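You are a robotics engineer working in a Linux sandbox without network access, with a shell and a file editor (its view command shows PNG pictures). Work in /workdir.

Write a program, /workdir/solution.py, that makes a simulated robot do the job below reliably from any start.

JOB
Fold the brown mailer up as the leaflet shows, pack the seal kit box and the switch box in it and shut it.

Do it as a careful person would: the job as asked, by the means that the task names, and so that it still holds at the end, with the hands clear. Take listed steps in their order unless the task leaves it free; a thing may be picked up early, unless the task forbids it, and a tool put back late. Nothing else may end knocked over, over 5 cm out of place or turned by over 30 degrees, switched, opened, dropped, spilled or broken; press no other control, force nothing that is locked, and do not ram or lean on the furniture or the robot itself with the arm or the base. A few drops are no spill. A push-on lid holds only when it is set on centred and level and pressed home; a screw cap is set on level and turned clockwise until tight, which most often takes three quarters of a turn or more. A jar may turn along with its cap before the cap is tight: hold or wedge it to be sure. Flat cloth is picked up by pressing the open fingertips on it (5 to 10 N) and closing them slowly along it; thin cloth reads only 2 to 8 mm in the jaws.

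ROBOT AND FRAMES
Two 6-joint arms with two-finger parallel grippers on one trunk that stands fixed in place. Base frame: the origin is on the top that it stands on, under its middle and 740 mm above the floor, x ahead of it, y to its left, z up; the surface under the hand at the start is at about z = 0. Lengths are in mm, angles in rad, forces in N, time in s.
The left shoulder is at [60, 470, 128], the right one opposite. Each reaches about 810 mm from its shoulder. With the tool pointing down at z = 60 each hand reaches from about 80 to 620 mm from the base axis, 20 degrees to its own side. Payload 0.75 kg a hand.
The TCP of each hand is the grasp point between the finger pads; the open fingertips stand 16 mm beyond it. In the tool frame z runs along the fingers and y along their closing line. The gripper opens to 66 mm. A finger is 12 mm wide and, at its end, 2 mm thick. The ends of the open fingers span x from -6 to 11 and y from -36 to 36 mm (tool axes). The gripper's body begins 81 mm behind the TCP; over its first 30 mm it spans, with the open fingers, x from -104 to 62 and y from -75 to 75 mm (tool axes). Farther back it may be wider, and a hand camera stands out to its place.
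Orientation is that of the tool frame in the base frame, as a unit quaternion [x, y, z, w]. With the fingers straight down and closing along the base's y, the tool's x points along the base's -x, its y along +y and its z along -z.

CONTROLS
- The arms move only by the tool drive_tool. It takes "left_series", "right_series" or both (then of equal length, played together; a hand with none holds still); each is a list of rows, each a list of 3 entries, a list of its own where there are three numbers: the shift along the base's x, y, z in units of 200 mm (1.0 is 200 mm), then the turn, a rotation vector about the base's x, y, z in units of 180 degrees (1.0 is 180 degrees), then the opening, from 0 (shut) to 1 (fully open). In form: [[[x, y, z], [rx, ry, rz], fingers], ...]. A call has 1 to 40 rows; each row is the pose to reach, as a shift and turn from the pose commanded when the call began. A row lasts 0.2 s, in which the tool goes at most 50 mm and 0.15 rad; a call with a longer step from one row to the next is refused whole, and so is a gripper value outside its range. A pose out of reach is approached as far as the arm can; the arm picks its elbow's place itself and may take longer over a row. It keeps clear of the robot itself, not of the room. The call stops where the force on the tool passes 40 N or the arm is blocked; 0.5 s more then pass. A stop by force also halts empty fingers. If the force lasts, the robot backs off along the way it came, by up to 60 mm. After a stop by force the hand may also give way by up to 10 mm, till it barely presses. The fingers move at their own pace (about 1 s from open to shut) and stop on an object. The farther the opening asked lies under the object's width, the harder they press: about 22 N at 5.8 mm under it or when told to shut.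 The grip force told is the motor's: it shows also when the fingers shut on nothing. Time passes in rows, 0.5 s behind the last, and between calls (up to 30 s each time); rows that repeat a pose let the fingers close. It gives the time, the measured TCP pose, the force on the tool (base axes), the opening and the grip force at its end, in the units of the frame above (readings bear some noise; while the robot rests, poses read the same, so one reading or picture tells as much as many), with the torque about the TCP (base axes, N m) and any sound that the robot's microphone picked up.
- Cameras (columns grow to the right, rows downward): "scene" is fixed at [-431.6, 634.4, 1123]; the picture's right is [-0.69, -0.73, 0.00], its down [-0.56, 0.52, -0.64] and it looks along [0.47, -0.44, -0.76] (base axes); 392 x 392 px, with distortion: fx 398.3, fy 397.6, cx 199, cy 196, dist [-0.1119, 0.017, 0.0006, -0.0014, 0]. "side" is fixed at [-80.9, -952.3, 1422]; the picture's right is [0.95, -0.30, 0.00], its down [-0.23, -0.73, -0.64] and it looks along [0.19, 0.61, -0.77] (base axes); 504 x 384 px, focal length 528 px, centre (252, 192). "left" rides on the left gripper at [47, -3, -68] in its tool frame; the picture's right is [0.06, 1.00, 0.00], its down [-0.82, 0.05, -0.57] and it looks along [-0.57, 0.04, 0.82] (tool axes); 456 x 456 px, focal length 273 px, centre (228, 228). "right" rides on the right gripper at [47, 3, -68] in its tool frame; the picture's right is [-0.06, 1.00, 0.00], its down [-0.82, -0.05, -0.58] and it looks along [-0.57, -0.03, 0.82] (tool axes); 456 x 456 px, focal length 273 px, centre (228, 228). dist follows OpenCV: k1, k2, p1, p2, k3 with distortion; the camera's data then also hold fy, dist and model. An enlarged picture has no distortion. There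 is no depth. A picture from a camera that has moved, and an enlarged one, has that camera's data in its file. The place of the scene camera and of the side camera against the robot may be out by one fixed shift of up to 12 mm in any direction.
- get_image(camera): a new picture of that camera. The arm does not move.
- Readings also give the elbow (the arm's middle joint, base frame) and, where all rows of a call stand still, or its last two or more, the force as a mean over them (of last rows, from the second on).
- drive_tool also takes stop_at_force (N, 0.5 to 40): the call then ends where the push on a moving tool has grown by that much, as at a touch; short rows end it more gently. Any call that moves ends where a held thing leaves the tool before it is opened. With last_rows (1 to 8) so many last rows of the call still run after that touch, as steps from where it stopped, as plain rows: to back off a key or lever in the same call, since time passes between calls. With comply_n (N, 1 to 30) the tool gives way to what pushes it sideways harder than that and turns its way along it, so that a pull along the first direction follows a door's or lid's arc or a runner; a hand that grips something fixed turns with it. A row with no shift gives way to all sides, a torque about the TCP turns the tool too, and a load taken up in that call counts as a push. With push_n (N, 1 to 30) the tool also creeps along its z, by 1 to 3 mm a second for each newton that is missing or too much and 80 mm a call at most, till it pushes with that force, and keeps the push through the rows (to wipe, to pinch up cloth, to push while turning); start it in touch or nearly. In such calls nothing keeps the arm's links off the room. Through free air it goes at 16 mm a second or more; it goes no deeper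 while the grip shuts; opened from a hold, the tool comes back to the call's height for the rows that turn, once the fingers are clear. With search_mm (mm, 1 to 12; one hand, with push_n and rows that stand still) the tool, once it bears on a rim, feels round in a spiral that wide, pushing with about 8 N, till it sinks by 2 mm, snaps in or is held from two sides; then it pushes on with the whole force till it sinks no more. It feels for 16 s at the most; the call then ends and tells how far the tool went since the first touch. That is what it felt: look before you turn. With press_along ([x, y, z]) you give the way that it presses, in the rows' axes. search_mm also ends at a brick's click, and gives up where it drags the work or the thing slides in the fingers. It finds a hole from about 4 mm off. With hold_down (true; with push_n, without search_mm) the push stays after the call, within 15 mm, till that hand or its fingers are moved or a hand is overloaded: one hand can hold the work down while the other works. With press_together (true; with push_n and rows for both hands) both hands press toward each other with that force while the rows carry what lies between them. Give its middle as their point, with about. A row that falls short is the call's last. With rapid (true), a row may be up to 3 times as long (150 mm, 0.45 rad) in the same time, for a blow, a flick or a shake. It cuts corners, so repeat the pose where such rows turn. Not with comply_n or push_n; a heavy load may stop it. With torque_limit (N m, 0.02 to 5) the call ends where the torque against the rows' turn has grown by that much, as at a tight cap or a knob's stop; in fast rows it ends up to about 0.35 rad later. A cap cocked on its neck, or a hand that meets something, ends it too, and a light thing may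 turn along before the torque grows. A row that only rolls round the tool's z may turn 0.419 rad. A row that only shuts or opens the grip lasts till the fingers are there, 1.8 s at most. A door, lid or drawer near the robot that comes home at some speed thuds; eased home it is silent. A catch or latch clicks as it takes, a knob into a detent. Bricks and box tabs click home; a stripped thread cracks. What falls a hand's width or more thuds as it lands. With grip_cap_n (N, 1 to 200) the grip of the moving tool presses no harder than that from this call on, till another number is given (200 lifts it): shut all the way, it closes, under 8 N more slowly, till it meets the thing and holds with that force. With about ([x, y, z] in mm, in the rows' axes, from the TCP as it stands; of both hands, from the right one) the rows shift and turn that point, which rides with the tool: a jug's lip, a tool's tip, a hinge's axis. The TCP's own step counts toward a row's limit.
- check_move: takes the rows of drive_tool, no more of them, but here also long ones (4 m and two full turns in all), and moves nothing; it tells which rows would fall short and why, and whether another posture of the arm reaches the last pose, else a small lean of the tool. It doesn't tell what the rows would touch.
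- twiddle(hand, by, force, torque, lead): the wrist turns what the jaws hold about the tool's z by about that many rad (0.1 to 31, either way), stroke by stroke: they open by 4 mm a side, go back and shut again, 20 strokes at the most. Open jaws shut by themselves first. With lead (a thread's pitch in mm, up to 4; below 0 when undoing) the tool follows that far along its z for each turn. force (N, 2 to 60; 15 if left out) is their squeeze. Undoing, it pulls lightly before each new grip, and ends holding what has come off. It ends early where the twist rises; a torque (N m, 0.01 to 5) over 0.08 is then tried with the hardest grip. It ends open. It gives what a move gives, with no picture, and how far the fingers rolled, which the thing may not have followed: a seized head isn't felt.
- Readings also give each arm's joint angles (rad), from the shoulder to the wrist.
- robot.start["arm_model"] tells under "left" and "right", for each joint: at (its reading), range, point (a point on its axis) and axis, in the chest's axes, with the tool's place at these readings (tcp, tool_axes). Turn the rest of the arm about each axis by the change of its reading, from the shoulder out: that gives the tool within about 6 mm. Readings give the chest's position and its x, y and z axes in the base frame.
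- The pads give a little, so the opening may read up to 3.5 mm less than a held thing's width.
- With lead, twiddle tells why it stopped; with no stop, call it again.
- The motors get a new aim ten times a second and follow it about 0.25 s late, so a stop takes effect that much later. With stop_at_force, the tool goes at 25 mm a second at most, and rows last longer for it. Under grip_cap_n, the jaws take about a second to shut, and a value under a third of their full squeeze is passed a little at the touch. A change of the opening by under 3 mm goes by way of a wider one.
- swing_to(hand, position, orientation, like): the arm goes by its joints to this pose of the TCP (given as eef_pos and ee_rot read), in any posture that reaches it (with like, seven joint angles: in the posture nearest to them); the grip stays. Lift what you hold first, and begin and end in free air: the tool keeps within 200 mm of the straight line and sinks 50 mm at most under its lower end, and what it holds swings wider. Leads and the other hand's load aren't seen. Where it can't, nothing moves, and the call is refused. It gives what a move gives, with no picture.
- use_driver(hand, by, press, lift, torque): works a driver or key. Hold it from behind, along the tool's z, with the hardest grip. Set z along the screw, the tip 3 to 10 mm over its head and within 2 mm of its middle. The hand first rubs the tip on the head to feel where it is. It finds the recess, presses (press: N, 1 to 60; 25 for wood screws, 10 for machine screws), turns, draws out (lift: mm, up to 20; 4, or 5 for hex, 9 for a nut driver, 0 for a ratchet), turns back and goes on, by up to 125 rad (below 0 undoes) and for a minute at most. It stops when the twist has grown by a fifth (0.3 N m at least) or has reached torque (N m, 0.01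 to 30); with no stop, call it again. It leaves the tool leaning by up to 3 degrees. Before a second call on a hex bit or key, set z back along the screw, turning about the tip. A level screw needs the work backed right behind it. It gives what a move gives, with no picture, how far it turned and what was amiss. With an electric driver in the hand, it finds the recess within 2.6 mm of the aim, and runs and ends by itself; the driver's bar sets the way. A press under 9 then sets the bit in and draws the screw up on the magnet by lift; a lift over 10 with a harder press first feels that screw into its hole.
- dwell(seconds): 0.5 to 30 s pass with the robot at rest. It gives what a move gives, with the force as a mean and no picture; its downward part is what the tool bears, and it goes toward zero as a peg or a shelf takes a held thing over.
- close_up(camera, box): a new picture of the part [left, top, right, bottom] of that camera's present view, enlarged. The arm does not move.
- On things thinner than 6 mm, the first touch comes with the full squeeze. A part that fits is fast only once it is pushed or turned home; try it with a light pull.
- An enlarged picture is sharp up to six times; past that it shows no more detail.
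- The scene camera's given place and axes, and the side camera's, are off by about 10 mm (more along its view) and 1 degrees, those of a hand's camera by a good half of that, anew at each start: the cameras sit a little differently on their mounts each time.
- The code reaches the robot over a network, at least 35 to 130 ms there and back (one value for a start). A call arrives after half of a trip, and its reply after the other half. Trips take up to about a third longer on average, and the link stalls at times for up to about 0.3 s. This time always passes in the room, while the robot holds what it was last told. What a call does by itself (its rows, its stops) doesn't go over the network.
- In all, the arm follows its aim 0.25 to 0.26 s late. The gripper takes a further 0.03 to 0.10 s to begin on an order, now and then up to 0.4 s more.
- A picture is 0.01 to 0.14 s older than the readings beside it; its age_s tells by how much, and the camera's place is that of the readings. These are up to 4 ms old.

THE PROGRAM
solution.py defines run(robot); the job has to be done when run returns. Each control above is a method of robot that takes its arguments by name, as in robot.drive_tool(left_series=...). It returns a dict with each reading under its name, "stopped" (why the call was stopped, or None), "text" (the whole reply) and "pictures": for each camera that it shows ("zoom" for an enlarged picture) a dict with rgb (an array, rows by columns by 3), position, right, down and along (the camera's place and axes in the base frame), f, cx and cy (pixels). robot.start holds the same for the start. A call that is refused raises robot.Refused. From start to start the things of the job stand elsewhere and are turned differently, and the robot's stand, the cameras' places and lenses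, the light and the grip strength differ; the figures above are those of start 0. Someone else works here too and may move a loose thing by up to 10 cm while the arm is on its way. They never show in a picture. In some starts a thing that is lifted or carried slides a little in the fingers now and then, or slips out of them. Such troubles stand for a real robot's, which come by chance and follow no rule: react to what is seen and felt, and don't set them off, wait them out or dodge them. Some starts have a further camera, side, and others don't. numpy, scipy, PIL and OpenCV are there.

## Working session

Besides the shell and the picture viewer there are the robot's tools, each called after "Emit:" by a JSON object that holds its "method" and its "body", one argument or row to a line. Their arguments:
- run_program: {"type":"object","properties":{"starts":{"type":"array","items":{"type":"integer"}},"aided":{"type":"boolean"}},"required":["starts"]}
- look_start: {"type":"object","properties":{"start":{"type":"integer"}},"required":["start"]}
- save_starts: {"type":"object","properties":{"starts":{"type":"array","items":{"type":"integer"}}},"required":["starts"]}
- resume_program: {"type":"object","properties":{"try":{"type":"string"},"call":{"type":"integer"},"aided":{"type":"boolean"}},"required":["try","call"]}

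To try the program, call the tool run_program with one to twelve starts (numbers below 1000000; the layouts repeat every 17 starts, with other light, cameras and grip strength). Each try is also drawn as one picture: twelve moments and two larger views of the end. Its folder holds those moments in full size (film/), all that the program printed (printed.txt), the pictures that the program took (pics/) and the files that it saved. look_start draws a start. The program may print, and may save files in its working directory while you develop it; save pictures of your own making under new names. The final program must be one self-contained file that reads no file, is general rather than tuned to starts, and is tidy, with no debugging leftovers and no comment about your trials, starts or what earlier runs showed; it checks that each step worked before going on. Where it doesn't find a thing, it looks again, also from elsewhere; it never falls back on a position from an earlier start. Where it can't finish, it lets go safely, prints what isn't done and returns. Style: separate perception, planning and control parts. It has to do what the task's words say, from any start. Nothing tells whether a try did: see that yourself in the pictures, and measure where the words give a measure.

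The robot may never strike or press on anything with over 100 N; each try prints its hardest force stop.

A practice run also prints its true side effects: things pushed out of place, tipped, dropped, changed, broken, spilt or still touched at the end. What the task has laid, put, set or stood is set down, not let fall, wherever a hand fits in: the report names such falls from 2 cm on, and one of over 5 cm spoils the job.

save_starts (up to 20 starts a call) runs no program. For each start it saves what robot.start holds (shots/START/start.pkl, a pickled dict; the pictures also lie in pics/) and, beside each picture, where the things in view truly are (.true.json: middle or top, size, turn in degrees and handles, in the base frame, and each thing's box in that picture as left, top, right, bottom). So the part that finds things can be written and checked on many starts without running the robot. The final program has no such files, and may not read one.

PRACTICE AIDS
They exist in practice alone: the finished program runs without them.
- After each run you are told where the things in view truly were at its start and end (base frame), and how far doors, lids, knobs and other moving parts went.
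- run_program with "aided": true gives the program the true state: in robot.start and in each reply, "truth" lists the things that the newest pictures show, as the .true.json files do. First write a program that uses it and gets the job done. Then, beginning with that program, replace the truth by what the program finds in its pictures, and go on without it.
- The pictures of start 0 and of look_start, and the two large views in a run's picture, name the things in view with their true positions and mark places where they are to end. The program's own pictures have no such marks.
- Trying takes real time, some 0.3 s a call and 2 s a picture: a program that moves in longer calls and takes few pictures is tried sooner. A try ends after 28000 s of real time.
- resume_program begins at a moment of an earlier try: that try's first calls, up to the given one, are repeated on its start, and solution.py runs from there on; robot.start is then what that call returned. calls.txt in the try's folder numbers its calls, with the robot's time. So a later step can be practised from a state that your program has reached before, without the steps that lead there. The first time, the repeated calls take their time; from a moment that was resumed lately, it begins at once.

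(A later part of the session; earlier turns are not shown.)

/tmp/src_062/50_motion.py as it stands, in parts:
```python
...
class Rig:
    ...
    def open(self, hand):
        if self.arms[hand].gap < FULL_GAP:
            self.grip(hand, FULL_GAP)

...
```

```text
truly, at the end (base frame, mm): brown mailer middle [272.0, -5.0, 2.0], turned -93.0 degrees; seal kit box middle [271.0, -38.0, 13.0], turned 176.0 degrees; brown mailer inside top [276.0, -5.0, 3.0], turned -93.0 degrees; switch box middle [278.0, 23.0, 14.0], turned -4.0 degrees; brown mailer left wall top middle [277.0, 90.0, 70.0], turned to 82.1 degrees (shut 90.0, open 0.0); brown mailer right wall top middle [268.0, -100.0, 70.0], turned to 81.2 degrees (shut 90.0, open 0.0); brown mailer left lid wing middle [278.0, 82.0, 42.0], turned to 91.3 degrees (shut 90.0, open 0.0); brown mailer left front ear middle [242.0, 92.0, 35.0], turned to 89.5 degrees (shut 90.0, open 0.0); brown mailer right lid wing middle [269.0, -91.0, 42.0], turned to 91.0 degrees (shut 90.0, open 0.0); brown mailer left outer wall middle [278.0, 94.0, 36.0], turned to 89.6 degrees (shut 90.0, open 0.0); brown mailer left inner wall middle [277.0, 87.0, 37.0], turned to 97.3 degrees (shut 90.0, open 0.0); brown mailer right outer wall middle [267.0, -103.0, 36.0], turned to 89.7 degrees (shut 90.0, open 0.0); brown mailer right front ear middle [233.0, -98.0, 35.0], turned to 89.5 degrees (shut 90.0, open 0.0); brown mailer right inner wall middle [268.0, -96.0, 37.0], turned to 98.1 degrees (shut 90.0, open 0.0); brown mailer left back ear middle [311.0, 89.0, 34.0], turned to 89.6 degrees (shut 90.0, open 0.0); brown mailer right back ear middle [301.0, -101.0, 34.0], turned to 89.6 degrees (shut 90.0, open 0.0)
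truly, parts that move: brown mailer right lid wing turns from 90 (shut) to 0 (open) degrees: 0 at the start, 0 to 152.4 on the way, 91 at the end; brown mailer lid turns from 90 (shut) to 0 (open) degrees: -0 at the start, -2.9 to 91.1 on the way, 91.1 at the end; brown mailer tuck flap turns from 90 (shut) to 0 (open) degrees: -0 at the start, -29.3 to 107.5 on the way, 88.5 at the end; brown mailer left lid wing turns from 90 (shut) to 0 (open) degrees: 0 at the start, 0 to 152.6 on the way, 91.3 at the end; brown mailer right back ear turns from 90 (shut) to 0 (open) degrees: 0 at the start, -2.8 to 130.3 on the way, 89.6 at the end; brown mailer back wall turns from 90 (shut) to 0 (open) degrees: -0 at the start, -0 to 142.6 on the way, 91.1 at the end; brown mailer left back ear turns from 90 (shut) to 0 (open) degrees: 0 at the start, -14.1 to 130.5 on the way, 89.6 at the end; brown mailer left outer wall turns from 90 (shut) to 0 (open) degrees: 0 at the start, -0.8 to 90.4 on the way, 89.6 at the end

start 20417: the program ran to its end; ended at 1319 s after 780 calls; force stops 0; side effects: none; picture: runs/063_start20417/film.png
truly, at the start (base frame, mm): brown mailer middle [143.0, 189.0, 2.0], turned -117.0 degrees; seal kit box middle [547.0, -53.0, 10.0], turned -113.0 degrees; brown mailer inside top [146.0, 187.0, 3.0], turned -117.0 degrees; switch box middle [108.0, -165.0, 11.0], turned 169.0 degrees; brown mailer tuck flap middle [391.0, 60.0, 2.0], turned to -0.0 degrees (shut 90.0, open 0.0); brown mailer right lid wing middle [260.0, 1.0, 2.0], turned to 0.0 degrees (shut 90.0, open 0.0); brown mailer lid middle [311.0, 102.0, 2.0], turned to -0.0 degrees (shut 90.0, open 0.0); brown mailer left back ear middle [283.0, 254.0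, 2.0], turned to 0.0 degrees (shut 90.0, open 0.0); brown mailer right back ear middle [170.0, 37.0, 2.0], turned to 0.0 degrees (shut 90.0, open 0.0); brown mailer left lid wing middle [363.0, 201.0, 2.0], turned to 0.0 degrees (shut 90.0, open 0.0); brown mailer back wall middle [228.0, 145.0, 2.0], turned to -0.0 degrees (shut 90.0, open 0.0); mailer leaflet middle [557.0, 275.0, 133.0], turned -80.0 degrees; brown mailer left outer wall middle [204.0, 306.0, 2.0], turned to 0.0 degrees (shut 90.0, open 0.0); brown mailer left wall top middle [221.0, 340.0, 2.0], turned to 0.0 degrees (shut 90.0, open 0.0); brown mailer left inner wall middle [238.0, 372.0, 2.0], turned to 0.0 degrees (shut 90.0, open 0.0); brown mailer right outer wall middle [82.0, 71.0, 2.0], turned to 0.0 degrees (shut 90.0, open 0.0)
truly, at the end (base frame, mm): brown mailer middle [285.0, 1.0, 2.0], turned -94.0 degrees; seal kit box middle [286.0, -33.0, 13.0], turned -3.0 degrees; brown mailer inside top [289.0, 0.0, 3.0], turned -94.0 degrees; switch box middle [292.0, 28.0, 14.0], turned -4.0 degrees; brown mailer left wall top middle [292.0, 96.0, 70.0], turned to 87.3 degrees (shut 90.0, open 0.0); brown mailer right wall top middle [278.0, -94.0, 70.0], turned to 80.4 degrees (shut 90.0, open 0.0); brown mailer left front ear middle [256.0, 98.0, 36.0], turned to 89.5 degrees (shut 90.0, open 0.0); brown mailer left lid wing middle [292.0, 88.0, 42.0], turned to 89.1 degrees (shut 90.0, open 0.0); brown mailer right lid wing middle [279.0, -87.0, 42.0], turned to 89.2 degrees (shut 90.0, open 0.0); brown mailer left outer wall middle [292.0, 99.0, 36.0], turned to 89.6 degrees (shut 90.0, open 0.0); brown mailer left inner wall middle [292.0, 92.0, 36.0], turned to 92.1 degrees (shut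 90.0, open 0.0); brown mailer right outer wall middle [278.0, -98.0, 36.0], turned to 89.7 degrees (shut 90.0, open 0.0); brown mailer right front ear middle [242.0, -92.0, 36.0], turned to 89.5 degrees (shut 90.0, open 0.0); brown mailer right inner wall middle [278.0, -91.0, 37.0], turned to 98.9 degrees (shut 90.0, open 0.0); brown mailer right back ear middle [311.0, -97.0, 34.0], turned to 89.6 degrees (shut 90.0, open 0.0); brown mailer left back ear middle [325.0, 93.0, 34.0], turned to 89.6 degrees (shut 90.0, open 0.0)
truly, parts that move: brown mailer tuck flap turns from 90 (shut) to 0 (open) degrees: -0 at the start, -21.1 to 108.5 on the way, 88.5 at the end; brown mailer right lid wing turns from 90 (shut) to 0 (open) degrees: 0 at the start, 0 to 148.6 on the way, 89.2 at the end; brown mailer lid turns from 90 (shut) to 0 (open) degrees: -0 at the start, -4.4 to 91.1 on the way, 91.1 at the end; brown mailer left back ear turns from 90 (shut) to 0 (open) degrees: 0 at the start, -7.5 to 130.6 on the way, 89.6 at the end; brown mailer right back ear turns from 90 (shut) to 0 (open) degrees: 0 at the start, -1.2 to 130.1 on the way, 89.6 at the end; brown mailer left lid wing turns from 90 (shut) to 0 (open) degrees: 0 at the start, 0 to 148.1 on the way, 89.1 at the end; brown mailer back wall turns from 90 (shut) to 0 (open) degrees: -0 at the start, -0 to 139.3 on the way, 91.1 at the end; brown mailer left outer wall turns from 90 (shut) to 0 (open) degrees: 0 at the start, -3.1 to 90.4 on the way, 89.6 at the end

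start 77303: the program ran to its end; ended at 1328 s after 780 calls; force stops 0; side effects: none; picture: runs/063_start77303/film.png
truly, at the start (base frame, mm): brown mailer middle [162.0, 155.0, 2.0], turned -86.0 degrees; seal kit box middle [463.0, -213.0, 10.0], turned 146.0 degrees; brown mailer inside top [166.0, 155.0, 3.0], turned -86.0 degrees; switch box middle [209.0, -170.0, 11.0], turned -57.0 degrees; brown mailer lid middle [351.0, 169.0, 2.0], turned to -0.0 degrees (shut 90.0, open 0.0); brown mailer left lid wing middle [343.0, 281.0, 2.0], turned to 0.0 degrees (shut 90.0, open 0.0); brown mailer tuck flap middle [441.0, 176.0, 2.0], turned to -0.0 degrees (shut 90.0, open 0.0); brown mailer back wall middle [257.0, 162.0, 2.0], turned to -0.0 degrees (shut 90.0, open 0.0); brown mailer left back ear middle [247.0, 284.0, 2.0], turned to 0.0 degrees (shut 90.0, open 0.0); brown mailer right lid wing middle [360.0, 57.0, 2.0], turned to 0.0 degrees (shut 90.0, open 0.0); mailer leaflet middle [592.0, 127.0, 133.0], turned -91.0 degrees; brown mailer right back ear middle [265.0, 40.0, 2.0], turned to 0.0 degrees (shut 90.0, open 0.0); brown mailer left outer wall middle [152.0, 287.0, 2.0], turned to 0.0 degrees (shut 90.0, open 0.0); brown mailer left wall top middle [149.0, 324.0, 2.0], turned to 0.0 degrees (shut 90.0, open 0.0); brown mailer left inner wall middle [146.0, 361.0, 2.0], turned to 0.0 degrees (shut 90.0, open 0.0); brown mailer right outer wall middle [172.0, 23.0, 2.0], turned to 0.0 degrees (shut 90.0, open 0.0)
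truly, at the end (base frame, mm): brown mailer middle [268.0, -11.0, 2.0], turned -91.0 degrees; seal kit box middle [276.0, -44.0, 13.0], turned 179.0 degrees; brown mailer inside top [272.0, -11.0, 3.0], turned -91.0 degrees; switch box middle [273.0, 18.0, 14.0], turned -1.0 degrees; brown mailer left wall top middle [270.0, 84.0, 70.0], turned to 82.3 degrees (shut 90.0, open 0.0); brown mailer right wall top middle [266.0, -106.0, 70.0], turned to 83.4 degrees (shut 90.0, open 0.0); brown mailer left lid wing middle [270.0, 75.0, 42.0], turned to 91.3 degrees (shut 90.0, open 0.0); brown mailer right lid wing middle [267.0, -97.0, 42.0], turned to 91.9 degrees (shut 90.0, open 0.0); brown mailer left front ear middle [235.0, 85.0, 35.0], turned to 89.5 degrees (shut 90.0, open 0.0); brown mailer left outer wall middle [270.0, 87.0, 36.0], turned to 89.6 degrees (shut 90.0, open 0.0); brown mailer right front ear middle [231.0, -105.0, 35.0], turned to 89.5 degrees (shut 90.0, open 0.0); brown mailer left inner wall middle [270.0, 80.0, 37.0], turned to 97.1 degrees (shut 90.0, open 0.0); brown mailer right outer wall middle [266.0, -110.0, 36.0], turned to 89.6 degrees (shut 90.0, open 0.0); brown mailer right inner wall middle [266.0, -102.0, 37.0], turned to 95.9 degrees (shut 90.0, open 0.0); brown mailer left back ear middle [303.0, 83.0, 34.0], turned to 89.6 degrees (shut 90.0, open 0.0); brown mailer right back ear middle [299.0, -107.0, 34.0], turned to 89.6 degrees (shut 90.0, open 0.0)
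truly, parts that move: brown mailer lid turns from 90 (shut) to 0 (open) degrees: -0 at the start, -2.9 to 91.1 on the way, 91.1 at the end; brown mailer left lid wing turns from 90 (shut) to 0 (open) degrees: 0 at the start, 0 to 152.9 on the way, 91.3 at the end; brown mailer tuck flap turns from 90 (shut) to 0 (open) degrees: -0 at the start, -33.1 to 109.1 on the way, 88.5 at the end; brown mailer back wall turns from 90 (shut) to 0 (open) degrees: -0 at the start, -0 to 142.5 on the way, 91.1 at the end; brown mailer left back ear turns from 90 (shut) to 0 (open) degrees: 0 at the start, -13.7 to 129.9 on the way, 89.6 at the end; brown mailer right lid wing turns from 90 (shut) to 0 (open) degrees: 0 at the start, 0 to 153.8 on the way, 91.9 at the end; brown mailer right back ear turns from 90 (shut) to 0 (open) degrees: 0 at the start, -13.6 to 130.9 on the way, 89.6 at the end; brown mailer left outer wall turns from 90 (shut) to 0 (open) degrees: 0 at the start, -1.9 to 90.4 on the way, 89.6 at the end
packing the switch box: the switch box is not in the fingers
drawing back: a pose is out of reach

start 314159: the program ran to its end; ended at 1262 s after 748 calls; force stops 0; side effects: none; picture: runs/063_start314159/film.png
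truly, at the start (base frame, mm): brown mailer middle [84.0, 179.0, 2.0], turned -124.0 degrees; seal kit box middle [416.0, -77.0, 10.0], turned -118.0 degrees; brown mailer inside top [87.0, 177.0, 3.0], turned -124.0 degrees; switch box middle [265.0, -206.0, 11.0], turned -25.0 degrees; brown mailer tuck flap middle [315.0, 21.0, 2.0], turned to -0.0 degrees (shut 90.0, open 0.0); brown mailer lid middle [240.0, 72.0, 2.0], turned to -0.0 degrees (shut 90.0, open 0.0); brown mailer right lid wing middle [177.0, -21.0, 2.0], turned to 0.0 degrees (shut 90.0, open 0.0); mailer leaflet middle [588.0, 90.0, 133.0], turned -89.0 degrees; brown mailer left lid wing middle [304.0, 165.0, 2.0], turned to 0.0 degrees (shut 90.0, open 0.0); brown mailer left back ear middle [231.0, 227.0, 2.0], turned to 0.0 degrees (shut 90.0, open 0.0); brown mailer back wall middle [163.0, 125.0, 2.0], turned to -0.0 degrees (shut 90.0, open 0.0); brown mailer right back ear middle [92.0, 25.0, 2.0], turned to 0.0 degrees (shut 90.0, open 0.0); brown mailer left outer wall middle [159.0, 289.0, 2.0], turned to 0.0 degrees (shut 90.0, open 0.0); brown mailer left wall top middle [180.0, 319.0, 2.0], turned to 0.0 degrees (shut 90.0, open 0.0); brown mailer left inner wall middle [200.0, 350.0, 2.0], turned to 0.0 degrees (shut 90.0, open 0.0); brown mailer left front ear middle [75.0, 333.0, 2.0], turned to -0.0 degrees (shut 90.0, open 0.0)
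truly, at the end (base frame, mm): brown mailer middle [273.0, 1.0, 2.0], turned -91.0 degrees; seal kit box middle [277.0, -31.0, 13.0], turned -2.0 degrees; brown mailer inside top [277.0, 1.0, 3.0], turned -91.0 degrees; switch box middle [280.0, 30.0, 14.0], turned 178.0 degrees; brown mailer left wall top middle [275.0, 96.0, 70.0], turned to 82.7 degrees (shut 90.0, open 0.0); brown mailer right wall top middle [271.0, -94.0, 70.0], turned to 80.5 degrees (shut 90.0, open 0.0); brown mailer left lid wing middle [276.0, 87.0, 42.0], turned to 90.7 degrees (shut 90.0, open 0.0); brown mailer left front ear middle [239.0, 97.0, 36.0], turned to 89.5 degrees (shut 90.0, open 0.0); brown mailer right lid wing middle [272.0, -85.0, 42.0], turned to 91.9 degrees (shut 90.0, open 0.0); brown mailer left outer wall middle [275.0, 99.0, 36.0], turned to 89.6 degrees (shut 90.0, open 0.0); brown mailer left inner wall middle [275.0, 92.0, 37.0], turned to 96.7 degrees (shut 90.0, open 0.0); brown mailer right front ear middle [235.0, -93.0, 36.0], turned to 89.5 degrees (shut 90.0, open 0.0); brown mailer right outer wall middle [271.0, -98.0, 36.0], turned to 89.7 degrees (shut 90.0, open 0.0); brown mailer right inner wall middle [271.0, -91.0, 37.0], turned to 98.8 degrees (shut 90.0, open 0.0); brown mailer right back ear middle [304.0, -95.0, 34.0], turned to 89.6 degrees (shut 90.0, open 0.0); brown mailer left back ear middle [308.0, 95.0, 34.0], turned to 89.6 degrees (shut 90.0, open 0.0)
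truly, parts that move: brown mailer tuck flap turns from 90 (shut) to 0 (open) degrees: -0 at the start, -31.1 to 112.8 on the way, 88.5 at the end; brown mailer lid turns from 90 (shut) to 0 (open) degrees: -0 at the start, -0.8 to 91.1 on the way, 91.1 at the end; brown mailer right lid wing turns from 90 (shut) to 0 (open) degrees: 0 at the start, 0 to 153.7 on the way, 91.9 at the end; brown mailer left lid wing turns from 90 (shut) to 0 (open) degrees: 0 at the start, 0 to 151.9 on the way, 90.7 at the end; brown mailer left back ear turns from 90 (shut) to 0 (open) degrees: 0 at the start, -13.1 to 130 on the way, 89.6 at the end; brown mailer back wall turns from 90 (shut) to 0 (open) degrees: -0 at the start, -0 to 142.4 on the way, 91.1 at the end; brown mailer right back ear turns from 90 (shut) to 0 (open) degrees: 0 at the start, -13.3 to 131.1 on the way, 89.6 at the end; brown mailer left outer wall turns from 90 (shut) to 0 (open) degrees: 0 at the start, -1.5 to 90.3 on the way, 89.6 at the end

start 468213: the program ran to its end; ended at 1361 s after 834 calls; force stops 0; side effects: none; picture: runs/063_start468213/film.png
truly, at the start (base frame, mm): brown mailer middle [84.0, 179.0, 2.0], turned -124.0 degrees; seal kit box middle [416.0, -77.0, 10.0], turned -118.0 degrees; brown mailer inside top [87.0, 177.0, 3.0], turned -124.0 degrees; switch box middle [265.0, -206.0, 11.0], turned -25.0 degrees; brown mailer tuck flap middle [315.0, 21.0, 2.0], turned to -0.0 degrees (shut 90.0, open 0.0); brown mailer lid middle [240.0, 72.0, 2.0], turned to -0.0 degrees (shut 90.0, open 0.0); brown mailer right lid wing middle [177.0, -21.0, 2.0], turned to 0.0 degrees (shut 90.0, open 0.0); mailer leaflet middle [588.0, 90.0, 133.0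], turned -89.0 degrees; brown mailer left lid wing middle [304.0, 165.0, 2.0], turned to 0.0 degrees (shut 90.0, open 0.0); brown mailer back wall middle [163.0, 125.0, 2.0], turned to -0.0 degrees (shut 90.0, open 0.0); brown mailer right back ear middle [92.0, 25.0, 2.0], turned to 0.0 degrees (shut 90.0, open 0.0); brown mailer left back ear middle [231.0, 227.0, 2.0], turned to 0.0 degrees (shut 90.0, open 0.0); brown mailer left inner wall middle [200.0, 350.0, 2.0], turned to 0.0 degrees (shut 90.0, open 0.0); brown mailer left wall top middle [180.0, 319.0, 2.0], turned to 0.0 degrees (shut 90.0, open 0.0); brown mailer left outer wall middle [159.0, 289.0, 2.0], turned to 0.0 degrees (shut 90.0, open 0.0); brown mailer left front ear middle [75.0, 333.0, 2.0], turned to -0.0 degrees (shut 90.0, open 0.0)
truly, at the end (base frame, mm): brown mailer middle [274.0, -6.0, 2.0], turned -91.0 degrees; seal kit box middle [270.0, -38.0, 13.0], turned -1.0 degrees; brown mailer inside top [278.0, -6.0, 3.0], turned -91.0 degrees; switch box middle [276.0, 24.0, 14.0], turned 179.0 degrees; brown mailer right wall top middle [273.0, -101.0, 70.0], turned to 80.6 degrees (shut 90.0, open 0.0); brown mailer left wall top middle [275.0, 89.0, 70.0], turned to 84.0 degrees (shut 90.0, open 0.0); brown mailer left lid wing middle [276.0, 81.0, 42.0], turned to 90.5 degrees (shut 90.0, open 0.0); brown mailer right lid wing middle [274.0, -92.0, 42.0], turned to 91.8 degrees (shut 90.0, open 0.0); brown mailer left front ear middle [240.0, 90.0, 35.0], turned to 89.5 degrees (shut 90.0, open 0.0); brown mailer left outer wall middle [275.0, 93.0, 36.0], turned to 89.6 degrees (shut 90.0, open 0.0); brown mailer right outer wall middle [273.0, -104.0, 36.0], turned to 89.7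 degrees (shut 90.0, open 0.0); brown mailer right front ear middle [238.0, -101.0, 35.0], turned to 89.5 degrees (shut 90.0, open 0.0); brown mailer right inner wall middle [273.0, -97.0, 37.0], turned to 98.8 degrees (shut 90.0, open 0.0); brown mailer left inner wall middle [275.0, 85.0, 37.0], turned to 95.4 degrees (shut 90.0, open 0.0); brown mailer right back ear middle [306.0, -102.0, 34.0], turned to 89.6 degrees (shut 90.0, open 0.0); brown mailer left back ear middle [309.0, 89.0, 34.0], turned to 89.6 degrees (shut 90.0, open 0.0)
truly, parts that move: brown mailer tuck flap turns from 90 (shut) to 0 (open) degrees: -0 at the start, -30.9 to 109.9 on the way, 88.5 at the end; brown mailer lid turns from 90 (shut) to 0 (open) degrees: -0 at the start, -4 to 91.1 on the way, 91.1 at the end; brown mailer right lid wing turns from 90 (shut) to 0 (open) degrees: 0 at the start, 0 to 153.5 on the way, 91.8 at the end; brown mailer left lid wing turns from 90 (shut) to 0 (open) degrees: 0 at the start, 0 to 151.4 on the way, 90.5 at the end; brown mailer back wall turns from 90 (shut) to 0 (open) degrees: -0 at the start, -0 to 142.3 on the way, 91.1 at the end; brown mailer right back ear turns from 90 (shut) to 0 (open) degrees: 0 at the start, -13.3 to 131 on the way, 89.6 at the end; brown mailer left back ear turns from 90 (shut) to 0 (open) degrees: 0 at the start, -13 to 130 on the way, 89.6 at the end; brown mailer left inner wall turns from 90 (shut) to 0 (open) degrees: 0 at the start, 0 to 110.4 on the way, 95.4 at the end

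start 702881: the program ran to its end; ended at 1183 s after 792 calls; force stops 0; side effects: switch box was let fall 3 cm into its place; picture: runs/063_start702881/film.png
truly, at the start (base frame, mm): brown mailer middle [84.0, 179.0, 2.0], turned -124.0 degrees; seal kit box middle [416.0, -77.0, 10.0], turned -118.0 degrees; brown mailer inside top [87.0, 177.0, 3.0], turned -124.0 degrees; switch box middle [265.0, -206.0, 11.0], turned -25.0 degrees; brown mailer tuck flap middle [315.0, 21.0, 2.0], turned to -0.0 degrees (shut 90.0, open 0.0); brown mailer lid middle [240.0, 72.0, 2.0], turned to -0.0 degrees (shut 90.0, open 0.0); brown mailer right lid wing middle [177.0, -21.0, 2.0], turned to 0.0 degrees (shut 90.0, open 0.0); mailer leaflet middle [588.0, 90.0, 133.0], turned -89.0 degrees; brown mailer left lid wing middle [304.0, 165.0, 2.0], turned to 0.0 degrees (shut 90.0, open 0.0); brown mailer left back ear middle [231.0, 227.0, 2.0], turned to 0.0 degrees (shut 90.0, open 0.0); brown mailer left inner wall middle [200.0, 350.0, 2.0], turned to 0.0 degrees (shut 90.0, open 0.0); brown mailer left wall top middle [180.0, 319.0, 2.0], turned to 0.0 degrees (shut 90.0, open 0.0); brown mailer back wall middle [163.0, 125.0, 2.0], turned to -0.0 degrees (shut 90.0, open 0.0); brown mailer left outer wall middle [159.0, 289.0, 2.0], turned to 0.0 degrees (shut 90.0, open 0.0); brown mailer right back ear middle [92.0, 25.0, 2.0], turned to 0.0 degrees (shut 90.0, open 0.0); brown mailer left front ear middle [75.0, 333.0, 2.0], turned to -0.0 degrees (shut 90.0, open 0.0)
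truly, at the end (base frame, mm): brown mailer middle [274.0, -4.0, 2.0], turned -93.0 degrees; seal kit box middle [273.0, -36.0, 13.0], turned -3.0 degrees; brown mailer inside top [278.0, -5.0, 3.0], turned -93.0 degrees; switch box middle [470.0, -322.0, 43.0], turned -168.0 degrees; brown mailer right lid wing middle [331.0, -121.0, 130.0], turned to 0.3 degrees (shut 90.0, open 0.0); brown mailer tuck flap middle [341.0, -8.0, 220.0], turned to 0.0 degrees (shut 90.0, open 0.0); brown mailer left lid wing middle [345.0, 104.0, 130.0], turned to 0.2 degrees (shut 90.0, open 0.0); brown mailer right wall top middle [268.0, -99.0, 70.0], turned to 81.0 degrees (shut 90.0, open 0.0); brown mailer left wall top middle [279.0, 91.0, 70.0], turned to 81.0 degrees (shut 90.0, open 0.0); brown mailer lid middle [338.0, -8.0, 129.0], turned to 0.4 degrees (shut 90.0, open 0.0); brown mailer left front ear middle [243.0, 93.0, 36.0], turned to 89.5 degrees (shut 90.0, open 0.0); brown mailer right outer wall middle [268.0, -103.0, 36.0], turned to 89.6 degrees (shut 90.0, open 0.0); brown mailer left outer wall middle [280.0, 94.0, 36.0], turned to 89.6 degrees (shut 90.0, open 0.0); brown mailer left inner wall middle [279.0, 87.0, 37.0], turned to 98.3 degrees (shut 90.0, open 0.0); brown mailer right inner wall middle [268.0, -96.0, 37.0], turned to 98.4 degrees (shut 90.0, open 0.0); brown mailer right front ear middle [232.0, -97.0, 36.0], turned to 89.5 degrees (shut 90.0, open 0.0)
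truly, parts that move: brown mailer tuck flap turns from 90 (shut) to 0 (open) degrees: -0 at the start, -0 to -0 on the way, 0 at the end; brown mailer lid turns from 90 (shut) to 0 (open) degrees: -0 at the start, -0.4 to 0.4 on the way, 0.4 at the end; brown mailer right lid wing turns from 90 (shut) to 0 (open) degrees: 0 at the start, 0 to 0.4 on the way, 0.3 at the end; brown mailer left lid wing turns from 90 (shut) to 0 (open) degrees: 0 at the start, 0 to 0.3 on the way, 0.2 at the end; brown mailer left back ear turns from 90 (shut) to 0 (open) degrees: 0 at the start, -14.4 to 129.2 on the way, 89.5 at the end; brown mailer left inner wall turns from 90 (shut) to 0 (open) degrees: 0 at the start, 0 to 117.2 on the way, 98.3 at the end; brown mailer left wall top turns from 90 (shut) to 0 (open) degrees: 0 at the start, -0.5 to 99.5 on the way, 81 at the end; brown mailer back wall turns from 90 (shut) to 0 (open) degrees: -0 at the start, -0 to 142.9 on the way, 88.2 at the end
the tabs of the left wall did not click
packing the switch box: stopped in row 8 (right hand): the held thing left the tool; the commanded pose is now the measured one
packing the switch box: stopped in row 10 (right hand): the held thing left the tool; the commanded pose is now the measured one
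packing the switch box: the switch box has moved
packing the switch box: the switch box has moved
Given up: packing the switch box keeps failing. Not done: packing the switch box, folding the left wing in, folding the right wing in, folding the tuck in, shutting the lid.

start 913370: the program ran to its end; ended at 915 s after 560 calls; force stops 0; side effects: none; picture: runs/063_start913370/film.png
truly, at the start (base frame, mm): brown mailer middle [149.0, 117.0, 2.0], turned -73.0 degrees; seal kit box middle [509.0, -143.0, 10.0], turned 15.0 degrees; brown mailer inside top [153.0, 118.0, 3.0], turned -73.0 degrees; switch box middle [363.0, -149.0, 11.0], turned 144.0 degrees; brown mailer lid middle [330.0, 173.0, 2.0], turned to -0.0 degrees (shut 90.0, open 0.0); brown mailer right lid wing middle [364.0, 66.0, 2.0], turned to 0.0 degrees (shut 90.0, open 0.0); brown mailer back wall middle [240.0, 146.0, 2.0], turned to -0.0 degrees (shut 90.0, open 0.0); brown mailer right back ear middle [275.0, 28.0, 2.0], turned to 0.0 degrees (shut 90.0, open 0.0); brown mailer tuck flap middle [416.0, 200.0, 2.0], turned to -0.0 degrees (shut 90.0, open 0.0); brown mailer left lid wing middle [297.0, 281.0, 2.0], turned to 0.0 degrees (shut 90.0, open 0.0); mailer leaflet middle [542.0, 269.0, 133.0], turned -80.0 degrees; brown mailer left back ear middle [202.0, 262.0, 2.0], turned to 0.0 degrees (shut 90.0, open 0.0); brown mailer right outer wall middle [188.0, -9.0, 2.0], turned to 0.0 degrees (shut 90.0, open 0.0); brown mailer right inner wall middle [210.0, -80.0, 2.0], turned to 0.0 degrees (shut 90.0, open 0.0); brown mailer right wall top middle [200.0, -45.0, 2.0], turned to 0.0 degrees (shut 90.0, open 0.0); brown mailer left outer wall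 middle [110.0, 244.0, 2.0], turned to 0.0 degrees (shut 90.0, open 0.0)
truly, at the end (base frame, mm): brown mailer middle [284.0, -3.0, 2.0], turned -93.0 degrees; seal kit box middle [405.0, -460.0, 10.0], turned -179.0 degrees; brown mailer inside top [288.0, -3.0, 3.0], turned -93.0 degrees; switch box middle [423.0, -319.0, 11.0], turned 2.0 degrees; brown mailer right lid wing middle [376.0, -120.0, 125.0], turned to 0.3 degrees (shut 90.0, open 0.0); brown mailer left lid wing middle [387.0, 105.0, 125.0], turned to 0.2 degrees (shut 90.0, open 0.0); brown mailer tuck flap middle [407.0, -9.0, 211.0], turned to -0.0 degrees (shut 90.0, open 0.0); brown mailer lid middle [382.0, -7.0, 124.0], turned to -0.7 degrees (shut 90.0, open 0.0); brown mailer left back ear middle [334.0, 96.0, 40.0], turned to 77.4 degrees (shut 90.0, open 0.0); brown mailer left front ear middle [220.0, 123.0, 33.0], turned to -0.3 degrees (shut 90.0, open 0.0); brown mailer right back ear middle [324.0, -106.0, 40.0], turned to 77.2 degrees (shut 90.0, open 0.0); brown mailer right front ear middle [236.0, -100.0, 40.0], turned to 80.9 degrees (shut 90.0, open 0.0); brown mailer left inner wall middle [294.0, 203.0, 8.0], turned to -1.0 degrees (shut 90.0, open 0.0); brown mailer left wall top middle [292.0, 167.0, 2.0], turned to 10.4 degrees (shut 90.0, open 0.0); brown mailer right inner wall middle [275.0, -209.0, 2.0], turned to 0.2 degrees (shut 90.0, open 0.0); brown mailer left outer wall middle [291.0, 130.0, 2.0], turned to 0.0 degrees (shut 90.0, open 0.0)
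truly, parts that move: brown mailer lid turns from 90 (shut) to 0 (open) degrees: -0 at the start, -0.8 to 0.1 on the way, -0.7 at the end; brown mailer right lid wing turns from 90 (shut) to 0 (open) degrees: 0 at the start, 0 to 0.4 on the way, 0.3 at the end; brown mailer back wall turns from 90 (shut) to 0 (open) degrees: -0 at the start, -0 to 143.3 on the way, 74 at the end; brown mailer right back ear turns from 90 (shut) to 0 (open) degrees: 0 at the start, -4.8 to 130.2 on the way, 77.2 at the end; brown mailer tuck flap turns from 90 (shut) to 0 (open) degrees: -0 at the start, -0 to -0 on the way, -0 at the end; brown mailer left lid wing turns from 90 (shut) to 0 (open) degrees: 0 at the start, 0 to 0.2 on the way, 0.2 at the end; brown mailer left back ear turns from 90 (shut) to 0 (open) degrees: 0 at the start, -15.1 to 130.6 on the way, 77.4 at the end; brown mailer right outer wall turns from 90 (shut) to 0 (open) degrees: 0 at the start, -0.2 to 2.4 on the way, 0.4 at the end
clearing the switch box away: the switch box is not in the fingers
Given up: lifting the left flap keeps failing. Not done: lifting the left flap, lifting the right flap, rolling the left wall, rolling the right wall, packing the seal kit box, packing the switch box, folding the left wing in, folding the right wing in, folding the tuck in, shutting the lid.
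```

```bash
cd /workdir; cmp solution.py /tmp/solution_062.py && echo same; ls runs/063_start702881/pics | grep png | awk -F_ '$1>640' | tr '\n' ' '; echo; ls runs/063_start913370/pics | grep png | awk -F_ '$1>340' | tr '\n' ' '
```

```text
same
663_left.png 670_right.png 671_zoom.png 672_zoom.png 675_right.png 678_right.png 684_right.png 690_right.png 694_left.png 699_right.png 700_zoom.png 701_zoom.png 704_right.png 711_right.png 716_right.png 722_right.png 724_left.png 729_right.png 730_zoom.png 731_zoom.png 734_right.png 737_right.png 748_left.png 752_right.png 753_zoom.png 754_zoom.png 757_right.png 760_right.png 770_left.png 774_right.png 775_zoom.png 776_zoom.png 779_right.png 782_right.png 787_left.png 790_right.png 791_zoom.png 792_zoom.png 795_right.png 802_left.png 804_right.png 805_zoom.png 806_zoom.png 810_left.png 812_right.png 813_zoom.png 814_zoom.png 817_right.png 822_left.png 824_right.png 825_zoom.png 826_zoom.png 830_left.png 832_right.png 833_zoom.png 834_zoom.png 837_right.png 840_right.png 846_left.png 849_right.png 850_zoom.png 851_zoom.png 
366_left.png 369_right.png 370_zoom.png 371_zoom.png 377_zoom.png 378_zoom.png 391_left.png 397_right.png 398_zoom.png 399_zoom.png 402_zoom.png 403_zoom.png 409_zoom.png 410_zoom.png 424_left.png 428_right.png 429_zoom.png 430_zoom.png 433_zoom.png 434_zoom.png 439_zoom.png 440_zoom.png 455_left.png 459_right.png 460_zoom.png 461_zoom.png 464_zoom.png 465_zoom.png 469_zoom.png 470_zoom.png 484_left.png 489_right.png 490_zoom.png 491_zoom.png 496_zoom.png 497_zoom.png 514_left.png 518_right.png 519_zoom.png 520_zoom.png 527_zoom.png 528_zoom.png 546_left.png 550_right.png 551_zoom.png 552_zoom.png 557_zoom.png 558_zoom.png 575_left.png 579_right.png 580_zoom.png 581_zoom.png 588_zoom.png 589_zoom.png 607_left.png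 611_right.png 612_zoom.png 613_zoom.png 
```

View /workdir/runs/063_start913370/film.png

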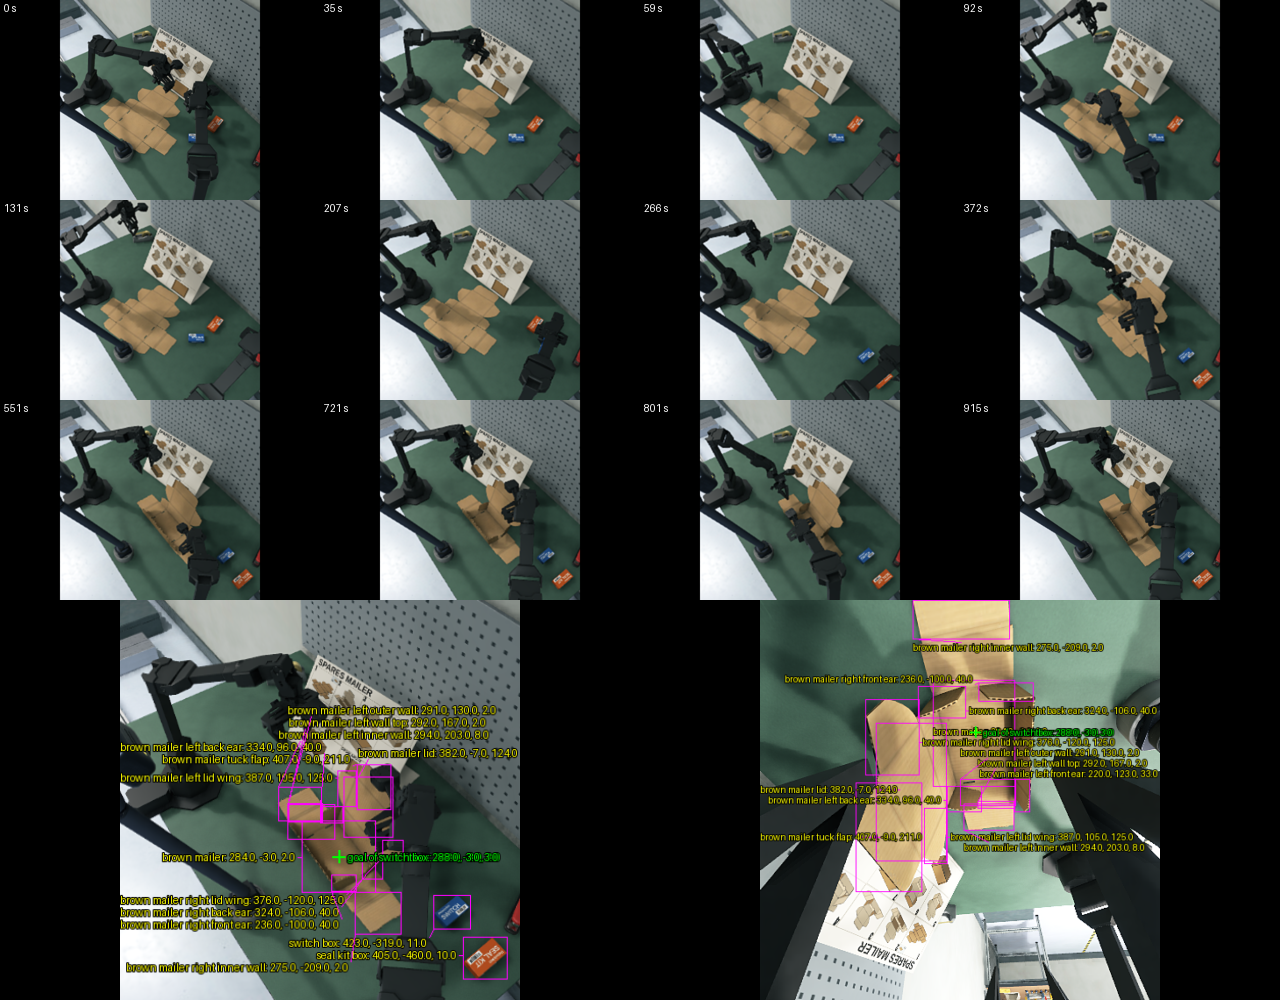

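```bash
cd /workdir && cat > tools/sheet.py <<'E'
import sys
from PIL import Image, ImageDraw
run,out,cols,W=sys.argv[1],sys.argv[2],int(sys.argv[3]),int(sys.argv[4])
names=sys.argv[5:]
im0=Image.new('RGB',(W*cols,W*(-(-len(names)//cols))))
for i,n in enumerate(names):
    im=Image.open(f'runs/{run}/pics/{n}.png').convert('RGB'); im.thumbnail((W,W))
    ImageDraw.Draw(im).text((4,4),n,fill=(255,255,0))
    im0.paste(im,(i%cols*W,i//cols*W))
im0.save(f'view/{out}.png')
E
python3 tools/sheet.py 063_start913370 ear 4 380 424_left 428_right 429_zoom 430_zoom 455_left 459_right 460_zoom 461_zoom 484_left 489_right 490_zoom 491_zoom; cat tools/replay.py; cat tools/mk2.sh; cat dev2/x3.py dev2/x4.py | head -80; cat tools/st.py
```

```text
# views of an unaided run, with the calibration of a logged run of the same start
exec(open('/workdir/tools/st.py').read())
import json
from PIL import Image
def pic(run,name):
    d=json.load(open('/workdir/runs/%s/pics/%s.json'%(run,name))); d['rgb']=np.array(Image.open('/workdir/runs/%s/pics/%s.png'%(run,name)).convert('RGB')); return d
def view_from(J,run,name):
    d=pic(run,name); kind=name.split('_')[1]; position,axes=camera_of(d)
    if kind in SIGN:
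        off,ax=J.eyes.mounts[kind]; R=axes@ax.T; P=position-R@off
        return View(d,*J.eyes.hand_camera(kind,solve_joints(kind,P,R,False),J.rig.arms[kind].errors))
    c=min(J.eyes.fixed,key=lambda c:np.linalg.norm(J.eyes.fixed[c][0]-position)); return View(d,*J.eyes.fixed[c])
def looks_of(run):
    names=sorted(os.path.basename(f)[:-4] for f in glob.glob('/workdir/runs/%s/pics/*.png'%run)); out=[]
    for i,n in enumerate(names[:-2]):
        if n.endswith('left') and names[i+1].endswith('right') and names[i+2].endswith('zoom'):
            k=i+3+(i+3<len(names) and int(names[i+3][:3])==int(names[i+2][:3])+1); out.append(names[i:k])
    return out
def drawn(m,V):
    out=[]
    for v in V:
        im=v.picture['rgb'].copy(); s=2; im=cv2.resize(im,None,fx=s,fy=s)
        for n,p in PANELS.items():
            pts=v.project(np.array([m.point(n,*c) for c in p.outline]))*s
            cv2.polylines(im,[np.round(pts).astype(np.int32)],True,(255,0,0) if n.startswith('right') else (0,0,255),1)
        out.append(im)
    return out
#!/bin/bash
cd /workdir; cat src/*.py dev2/harness.py "$@" > solution.py
def run(robot):
    staged(robot)
def crease_top(self, side, clamp):
    rig = self.rig
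    def at(depth,gap,e=30):
        w=clamp(e,depth,24,2); s=SIGN[side]
        return way(w.P+w.R@fingertip(24,s),w.R,gap,w.mailer,fingertip(gap,s))
    over = [clamp(30, 14, FULL_GAP, 2), at(8,24)]
    rig.follow(side, over + [at(17,24)], step=6, loose=True)
    rig.press(side, 12)
    rig.follow(side, [at(20,24)], hold=2, loose=True)
    rig.follow(side, [at(20,g) for g in (26,28,30,32,34,36)], hold=2, loose=True)
    for n in (18,24,30):
        rig.press(side, n)
        rig.follow(side, [at(22,36)], hold=5, loose=True)
    rig.robot.close_up(camera='right',box=[100,100,356,356]); self.eyes.snap(self.mailer,90,(0,95,50))
    rig.press(side, 0)
    rig.follow(side, [at(8,36),over[0]], step=6, loose=True)
Job.crease_top=crease_top
def run(robot):
    J,R=resumed(robot,'057_start109',552); spy_steps(R)
    global brief
    b=brief
    brief=lambda m,ref=None:b(m,ref)+' [%.1f %.1f]'%(m['back'],m['front'])
    J.mailer=J.mailer.bent({'front':84})
    guarded(lambda:J.attempt(next(s for s in J.steps() if not s.done)))
# offline: J=load('049_start26',456) gives the job at that state with a kinematic fake robot; ALL[0]=n prints the n best options of each plan
import sys,os,glob
src=''.join(open(f).read() for f in sorted(glob.glob('/workdir/src/*.py')))+open('/workdir/dev2/harness.py').read()
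exec(src); os.makedirs('/tmp/st',exist_ok=True); os.chdir('/tmp/st')
import builtins; log=print=builtins.print
_d=open('/workdir/tools/dry2.py').read(); exec(_d[_d.index('class Fake'):_d.index('R_=Fake()')])
sys.path.insert(0,'/workdir/tools'); from mont import mont as _mont
ALL=[0]; _choose=Planner.choose
def _all(s,options,path_of,touched=(),beside_other=False):
    options=list(options); rows=[]
    if ALL[0]:
        for o in options:
            for f in (False,True):
                W=s.margins(o[0],path_of(*o),f,touched,s.other_arm(o[0]) if beside_other else None); rows.append((s.soft_least(W),o,f,W))
        for m,o,f,W in sorted(rows,key=lambda r:-r[0])[:ALL[0]]: print('    %.0f'%m,str(o).replace('np.float64','')[:110],'flip' if f else '',{k:int(v) for k,v in sorted(W.items(),key=lambda t:t[1]) if v<12})
    return _choose(s,options,path_of,touched,beside_other)
Planner.choose=_all
def load(run,call):
    global spy,spy_eyes
    spy=lambda:None; spy_eyes=lambda R:None
    d=pickle.load(open('/workdir/runs/%s/state_%03d.pkl'%(run,call),'rb'))
    F=Fake.__new__(Fake); F.start=dict(d['reading'],dry=True,truth=[]); F.q={h:np.array(F.start[h+'_joint angles'])[[0,1,3,4,5,6]] for h in SIGN}; F.gap={h:66. for h in SIGN}; F.t=0; F.frames={}
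    J,R=resumed(F,run,call); F.job=J; J.fake=F; J.T=d['T']
    Eyes.has_moved=lambda s,m:False; Eyes.hand_view=lambda s,h:None
    return J
def views_of(d):
    return [View(dict(rgb=cv2.imdecode(v['png'],1),f=v['f'],cx=v['c'][0],cy=v['c'][1]),v['position'],v['axes']) for v in d['views']]
def tried(f,*a):
    try: f(*a)
    except Mishap as e: print('MISHAP',e)
```

View /workdir/view/ear.png

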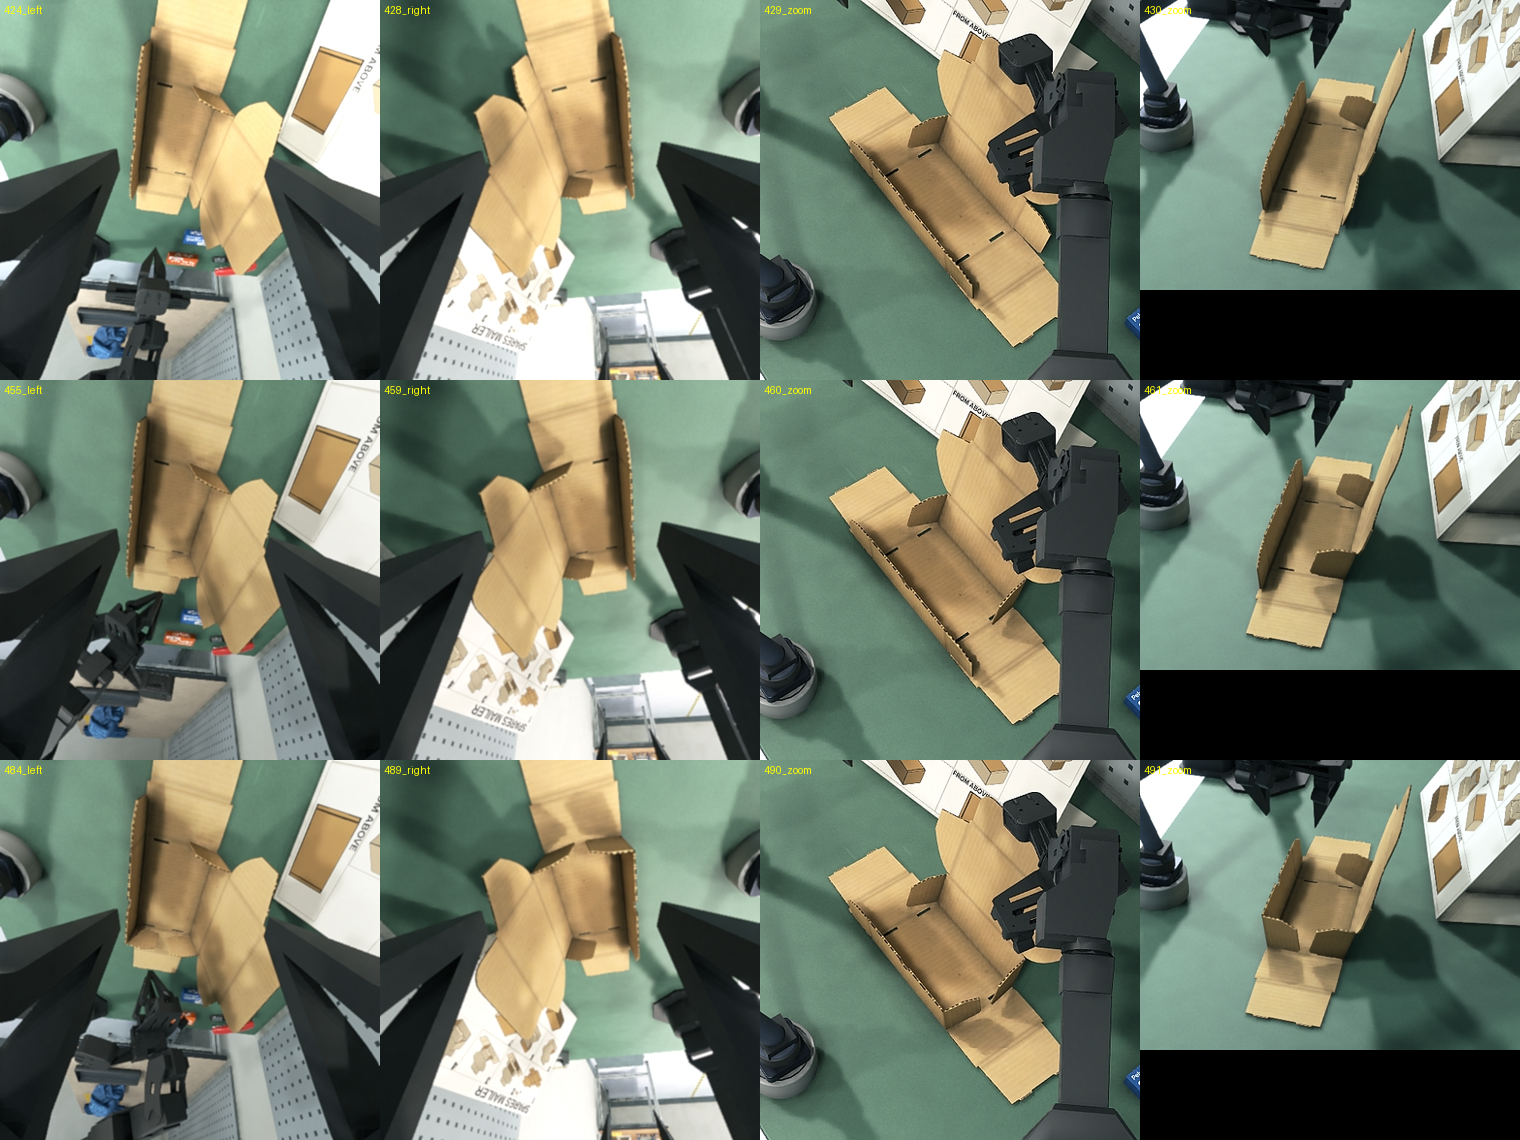

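Emit:
{"method": "save_starts", "body": {
  "starts": [913370,702881,125,133,77303]
}}

```text
shots/913370: start.pkl, pics/000_scene.true.json, pics/000_right.true.json, pics/000_left.true.json, pics/000_side.true.json
shots/702881: start.pkl, pics/000_scene.true.json, pics/000_right.true.json, pics/000_left.true.json, pics/000_side.true.json
shots/125: start.pkl, pics/000_scene.true.json, pics/000_right.true.json, pics/000_left.true.json, pics/000_side.true.json
shots/133: start.pkl, pics/000_scene.true.json, pics/000_right.true.json, pics/000_left.true.json, pics/000_side.true.json
shots/77303: start.pkl, pics/000_scene.true.json, pics/000_right.true.json, pics/000_left.true.json, pics/000_side.true.json
```

```bash
cd /workdir && sed -n 300,332p src/80_job.py; ls runs/063_start913370/pics | grep png | awk -F_ '$1<=400' | sed 's/.png//' | tr '\n' ' '; cat runs/063_start913370/pics/429_zoom.json; nproc; grep -n "View" dev2/harness.py | head
```

```text
        def at(tilt, outward, height, gap=SPAN):
            return span_way(self.mailer, ear, facing, level + tilt, outward, inner + height, gap)

        for tilt, nudge, hover in ((28, -3, 3.8), (45, -7, 6.0)):
            rig.follow(hand, [at(-0.7, nudge + 11, z) for z in (14, 8, hover)])
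            rig.follow(hand, [at(-0.7, nudge, hover)], step=2)
            rig.press(hand, 20)
            rig.follow(hand, [at(0, nudge, 3)])
            rig.follow(hand, [at(0, nudge, 3, SPAN - 7)], grip_cap_n=5)
            rig.follow(hand, [at(a, nudge, 3 + 1.5 * sin(a), SPAN - 7 - 0.2 * a) for (a,) in tween([[0], [tilt]], 3)[1:]])
            rig.press(hand, 0)
            rig.follow(hand, [at(tilt, nudge, 8, FULL_GAP)])
            rig.follow(hand, [at(tilt, nudge + 2, 30, FULL_GAP)])
        rig.follow(hand, [at(0, 2, 80, FULL_GAP)])
        self.expect({ear: 22})

    def raise_wall(self, end):
        """Raise the front or back wall by one of its ears, and bend it on till it stands by itself."""
        rig = self.rig
        side = self.fit(plan_raising(self.planner, self.mailer, end)).hand
        ear = f'{side} {end} ear'
        for _ in range(2):
            if self.mailer[ear] < 13 and self.mailer[end] < 12:
                self.lift_ear(ear)
                self.look([ear])
        plan = self.fit(plan_raising(self.planner, self.mailer, end, [side], (32, 36, 40, 45, 50)))
        lifting, bending, standing = raising_ways(self.mailer, end, *plan.option)
        self.take_hold(plan, lifting[0], FULL_GAP)
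        self.expect({end: 25, ear: 20})
        rig.follow(side, lifting)
        self.expect({end: 85, ear: 0}, WORK_PLACE)
        if np.linalg.norm(bending[0].P - lifting[-1].P) > 15:
            rig.follow(side, [shifted(lifting[-1], 15 * UP), shifted(bending[0], 15 * UP)], step=12, turn=4)
000_left 000_right 000_scene 000_side 007_left 009_right 010_zoom 011_zoom 016_left 018_right 019_zoom 020_zoom 024_left 027_left 031_left 034_left 038_left 041_left 045_left 048_left 052_left 057_left 060_left 064_left 067_left 071_left 077_right 081_right 084_right 088_right 091_right 095_right 098_right 102_right 105_right 109_right 112_right 119_right 125_right 128_right 132_zoom 133_zoom 138_left 140_right 141_zoom 142_zoom 147_left 149_right 150_zoom 151_zoom 154_right 157_right 161_left 164_right 165_zoom 166_zoom 170_right 173_right 184_left 188_right 189_zoom 190_zoom 194_right 197_right 204_right 211_right 214_right 216_left 219_right 220_zoom 221_zoom 225_right 228_right 235_right 241_right 245_right 247_left 250_right 251_zoom 252_zoom 256_zoom 257_zoom 269_left 272_right 273_zoom 274_zoom 276_zoom 277_zoom 304_left 308_right 309_zoom 310_zoom 313_zoom 314_zoom 331_left 334_right 335_zoom 336_zoom 339_zoom 340_zoom 366_left 369_right 370_zoom 371_zoom 377_zoom 378_zoom 391_left 397_right 398_zoom 399_zoom {"position": [-146.5, -526.9, 1169.4], "right": [0.8071, -0.5905, 0.0], "down": [-0.471, -0.6438, -0.6031], "along": [0.3561, 0.4868, -0.7977], "f": 905.8, "cx": 164.1, "cy": 111.0, "age_s": 0.015}2
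67:_vinit=View.__init__
70:View.__init__=_keep
```

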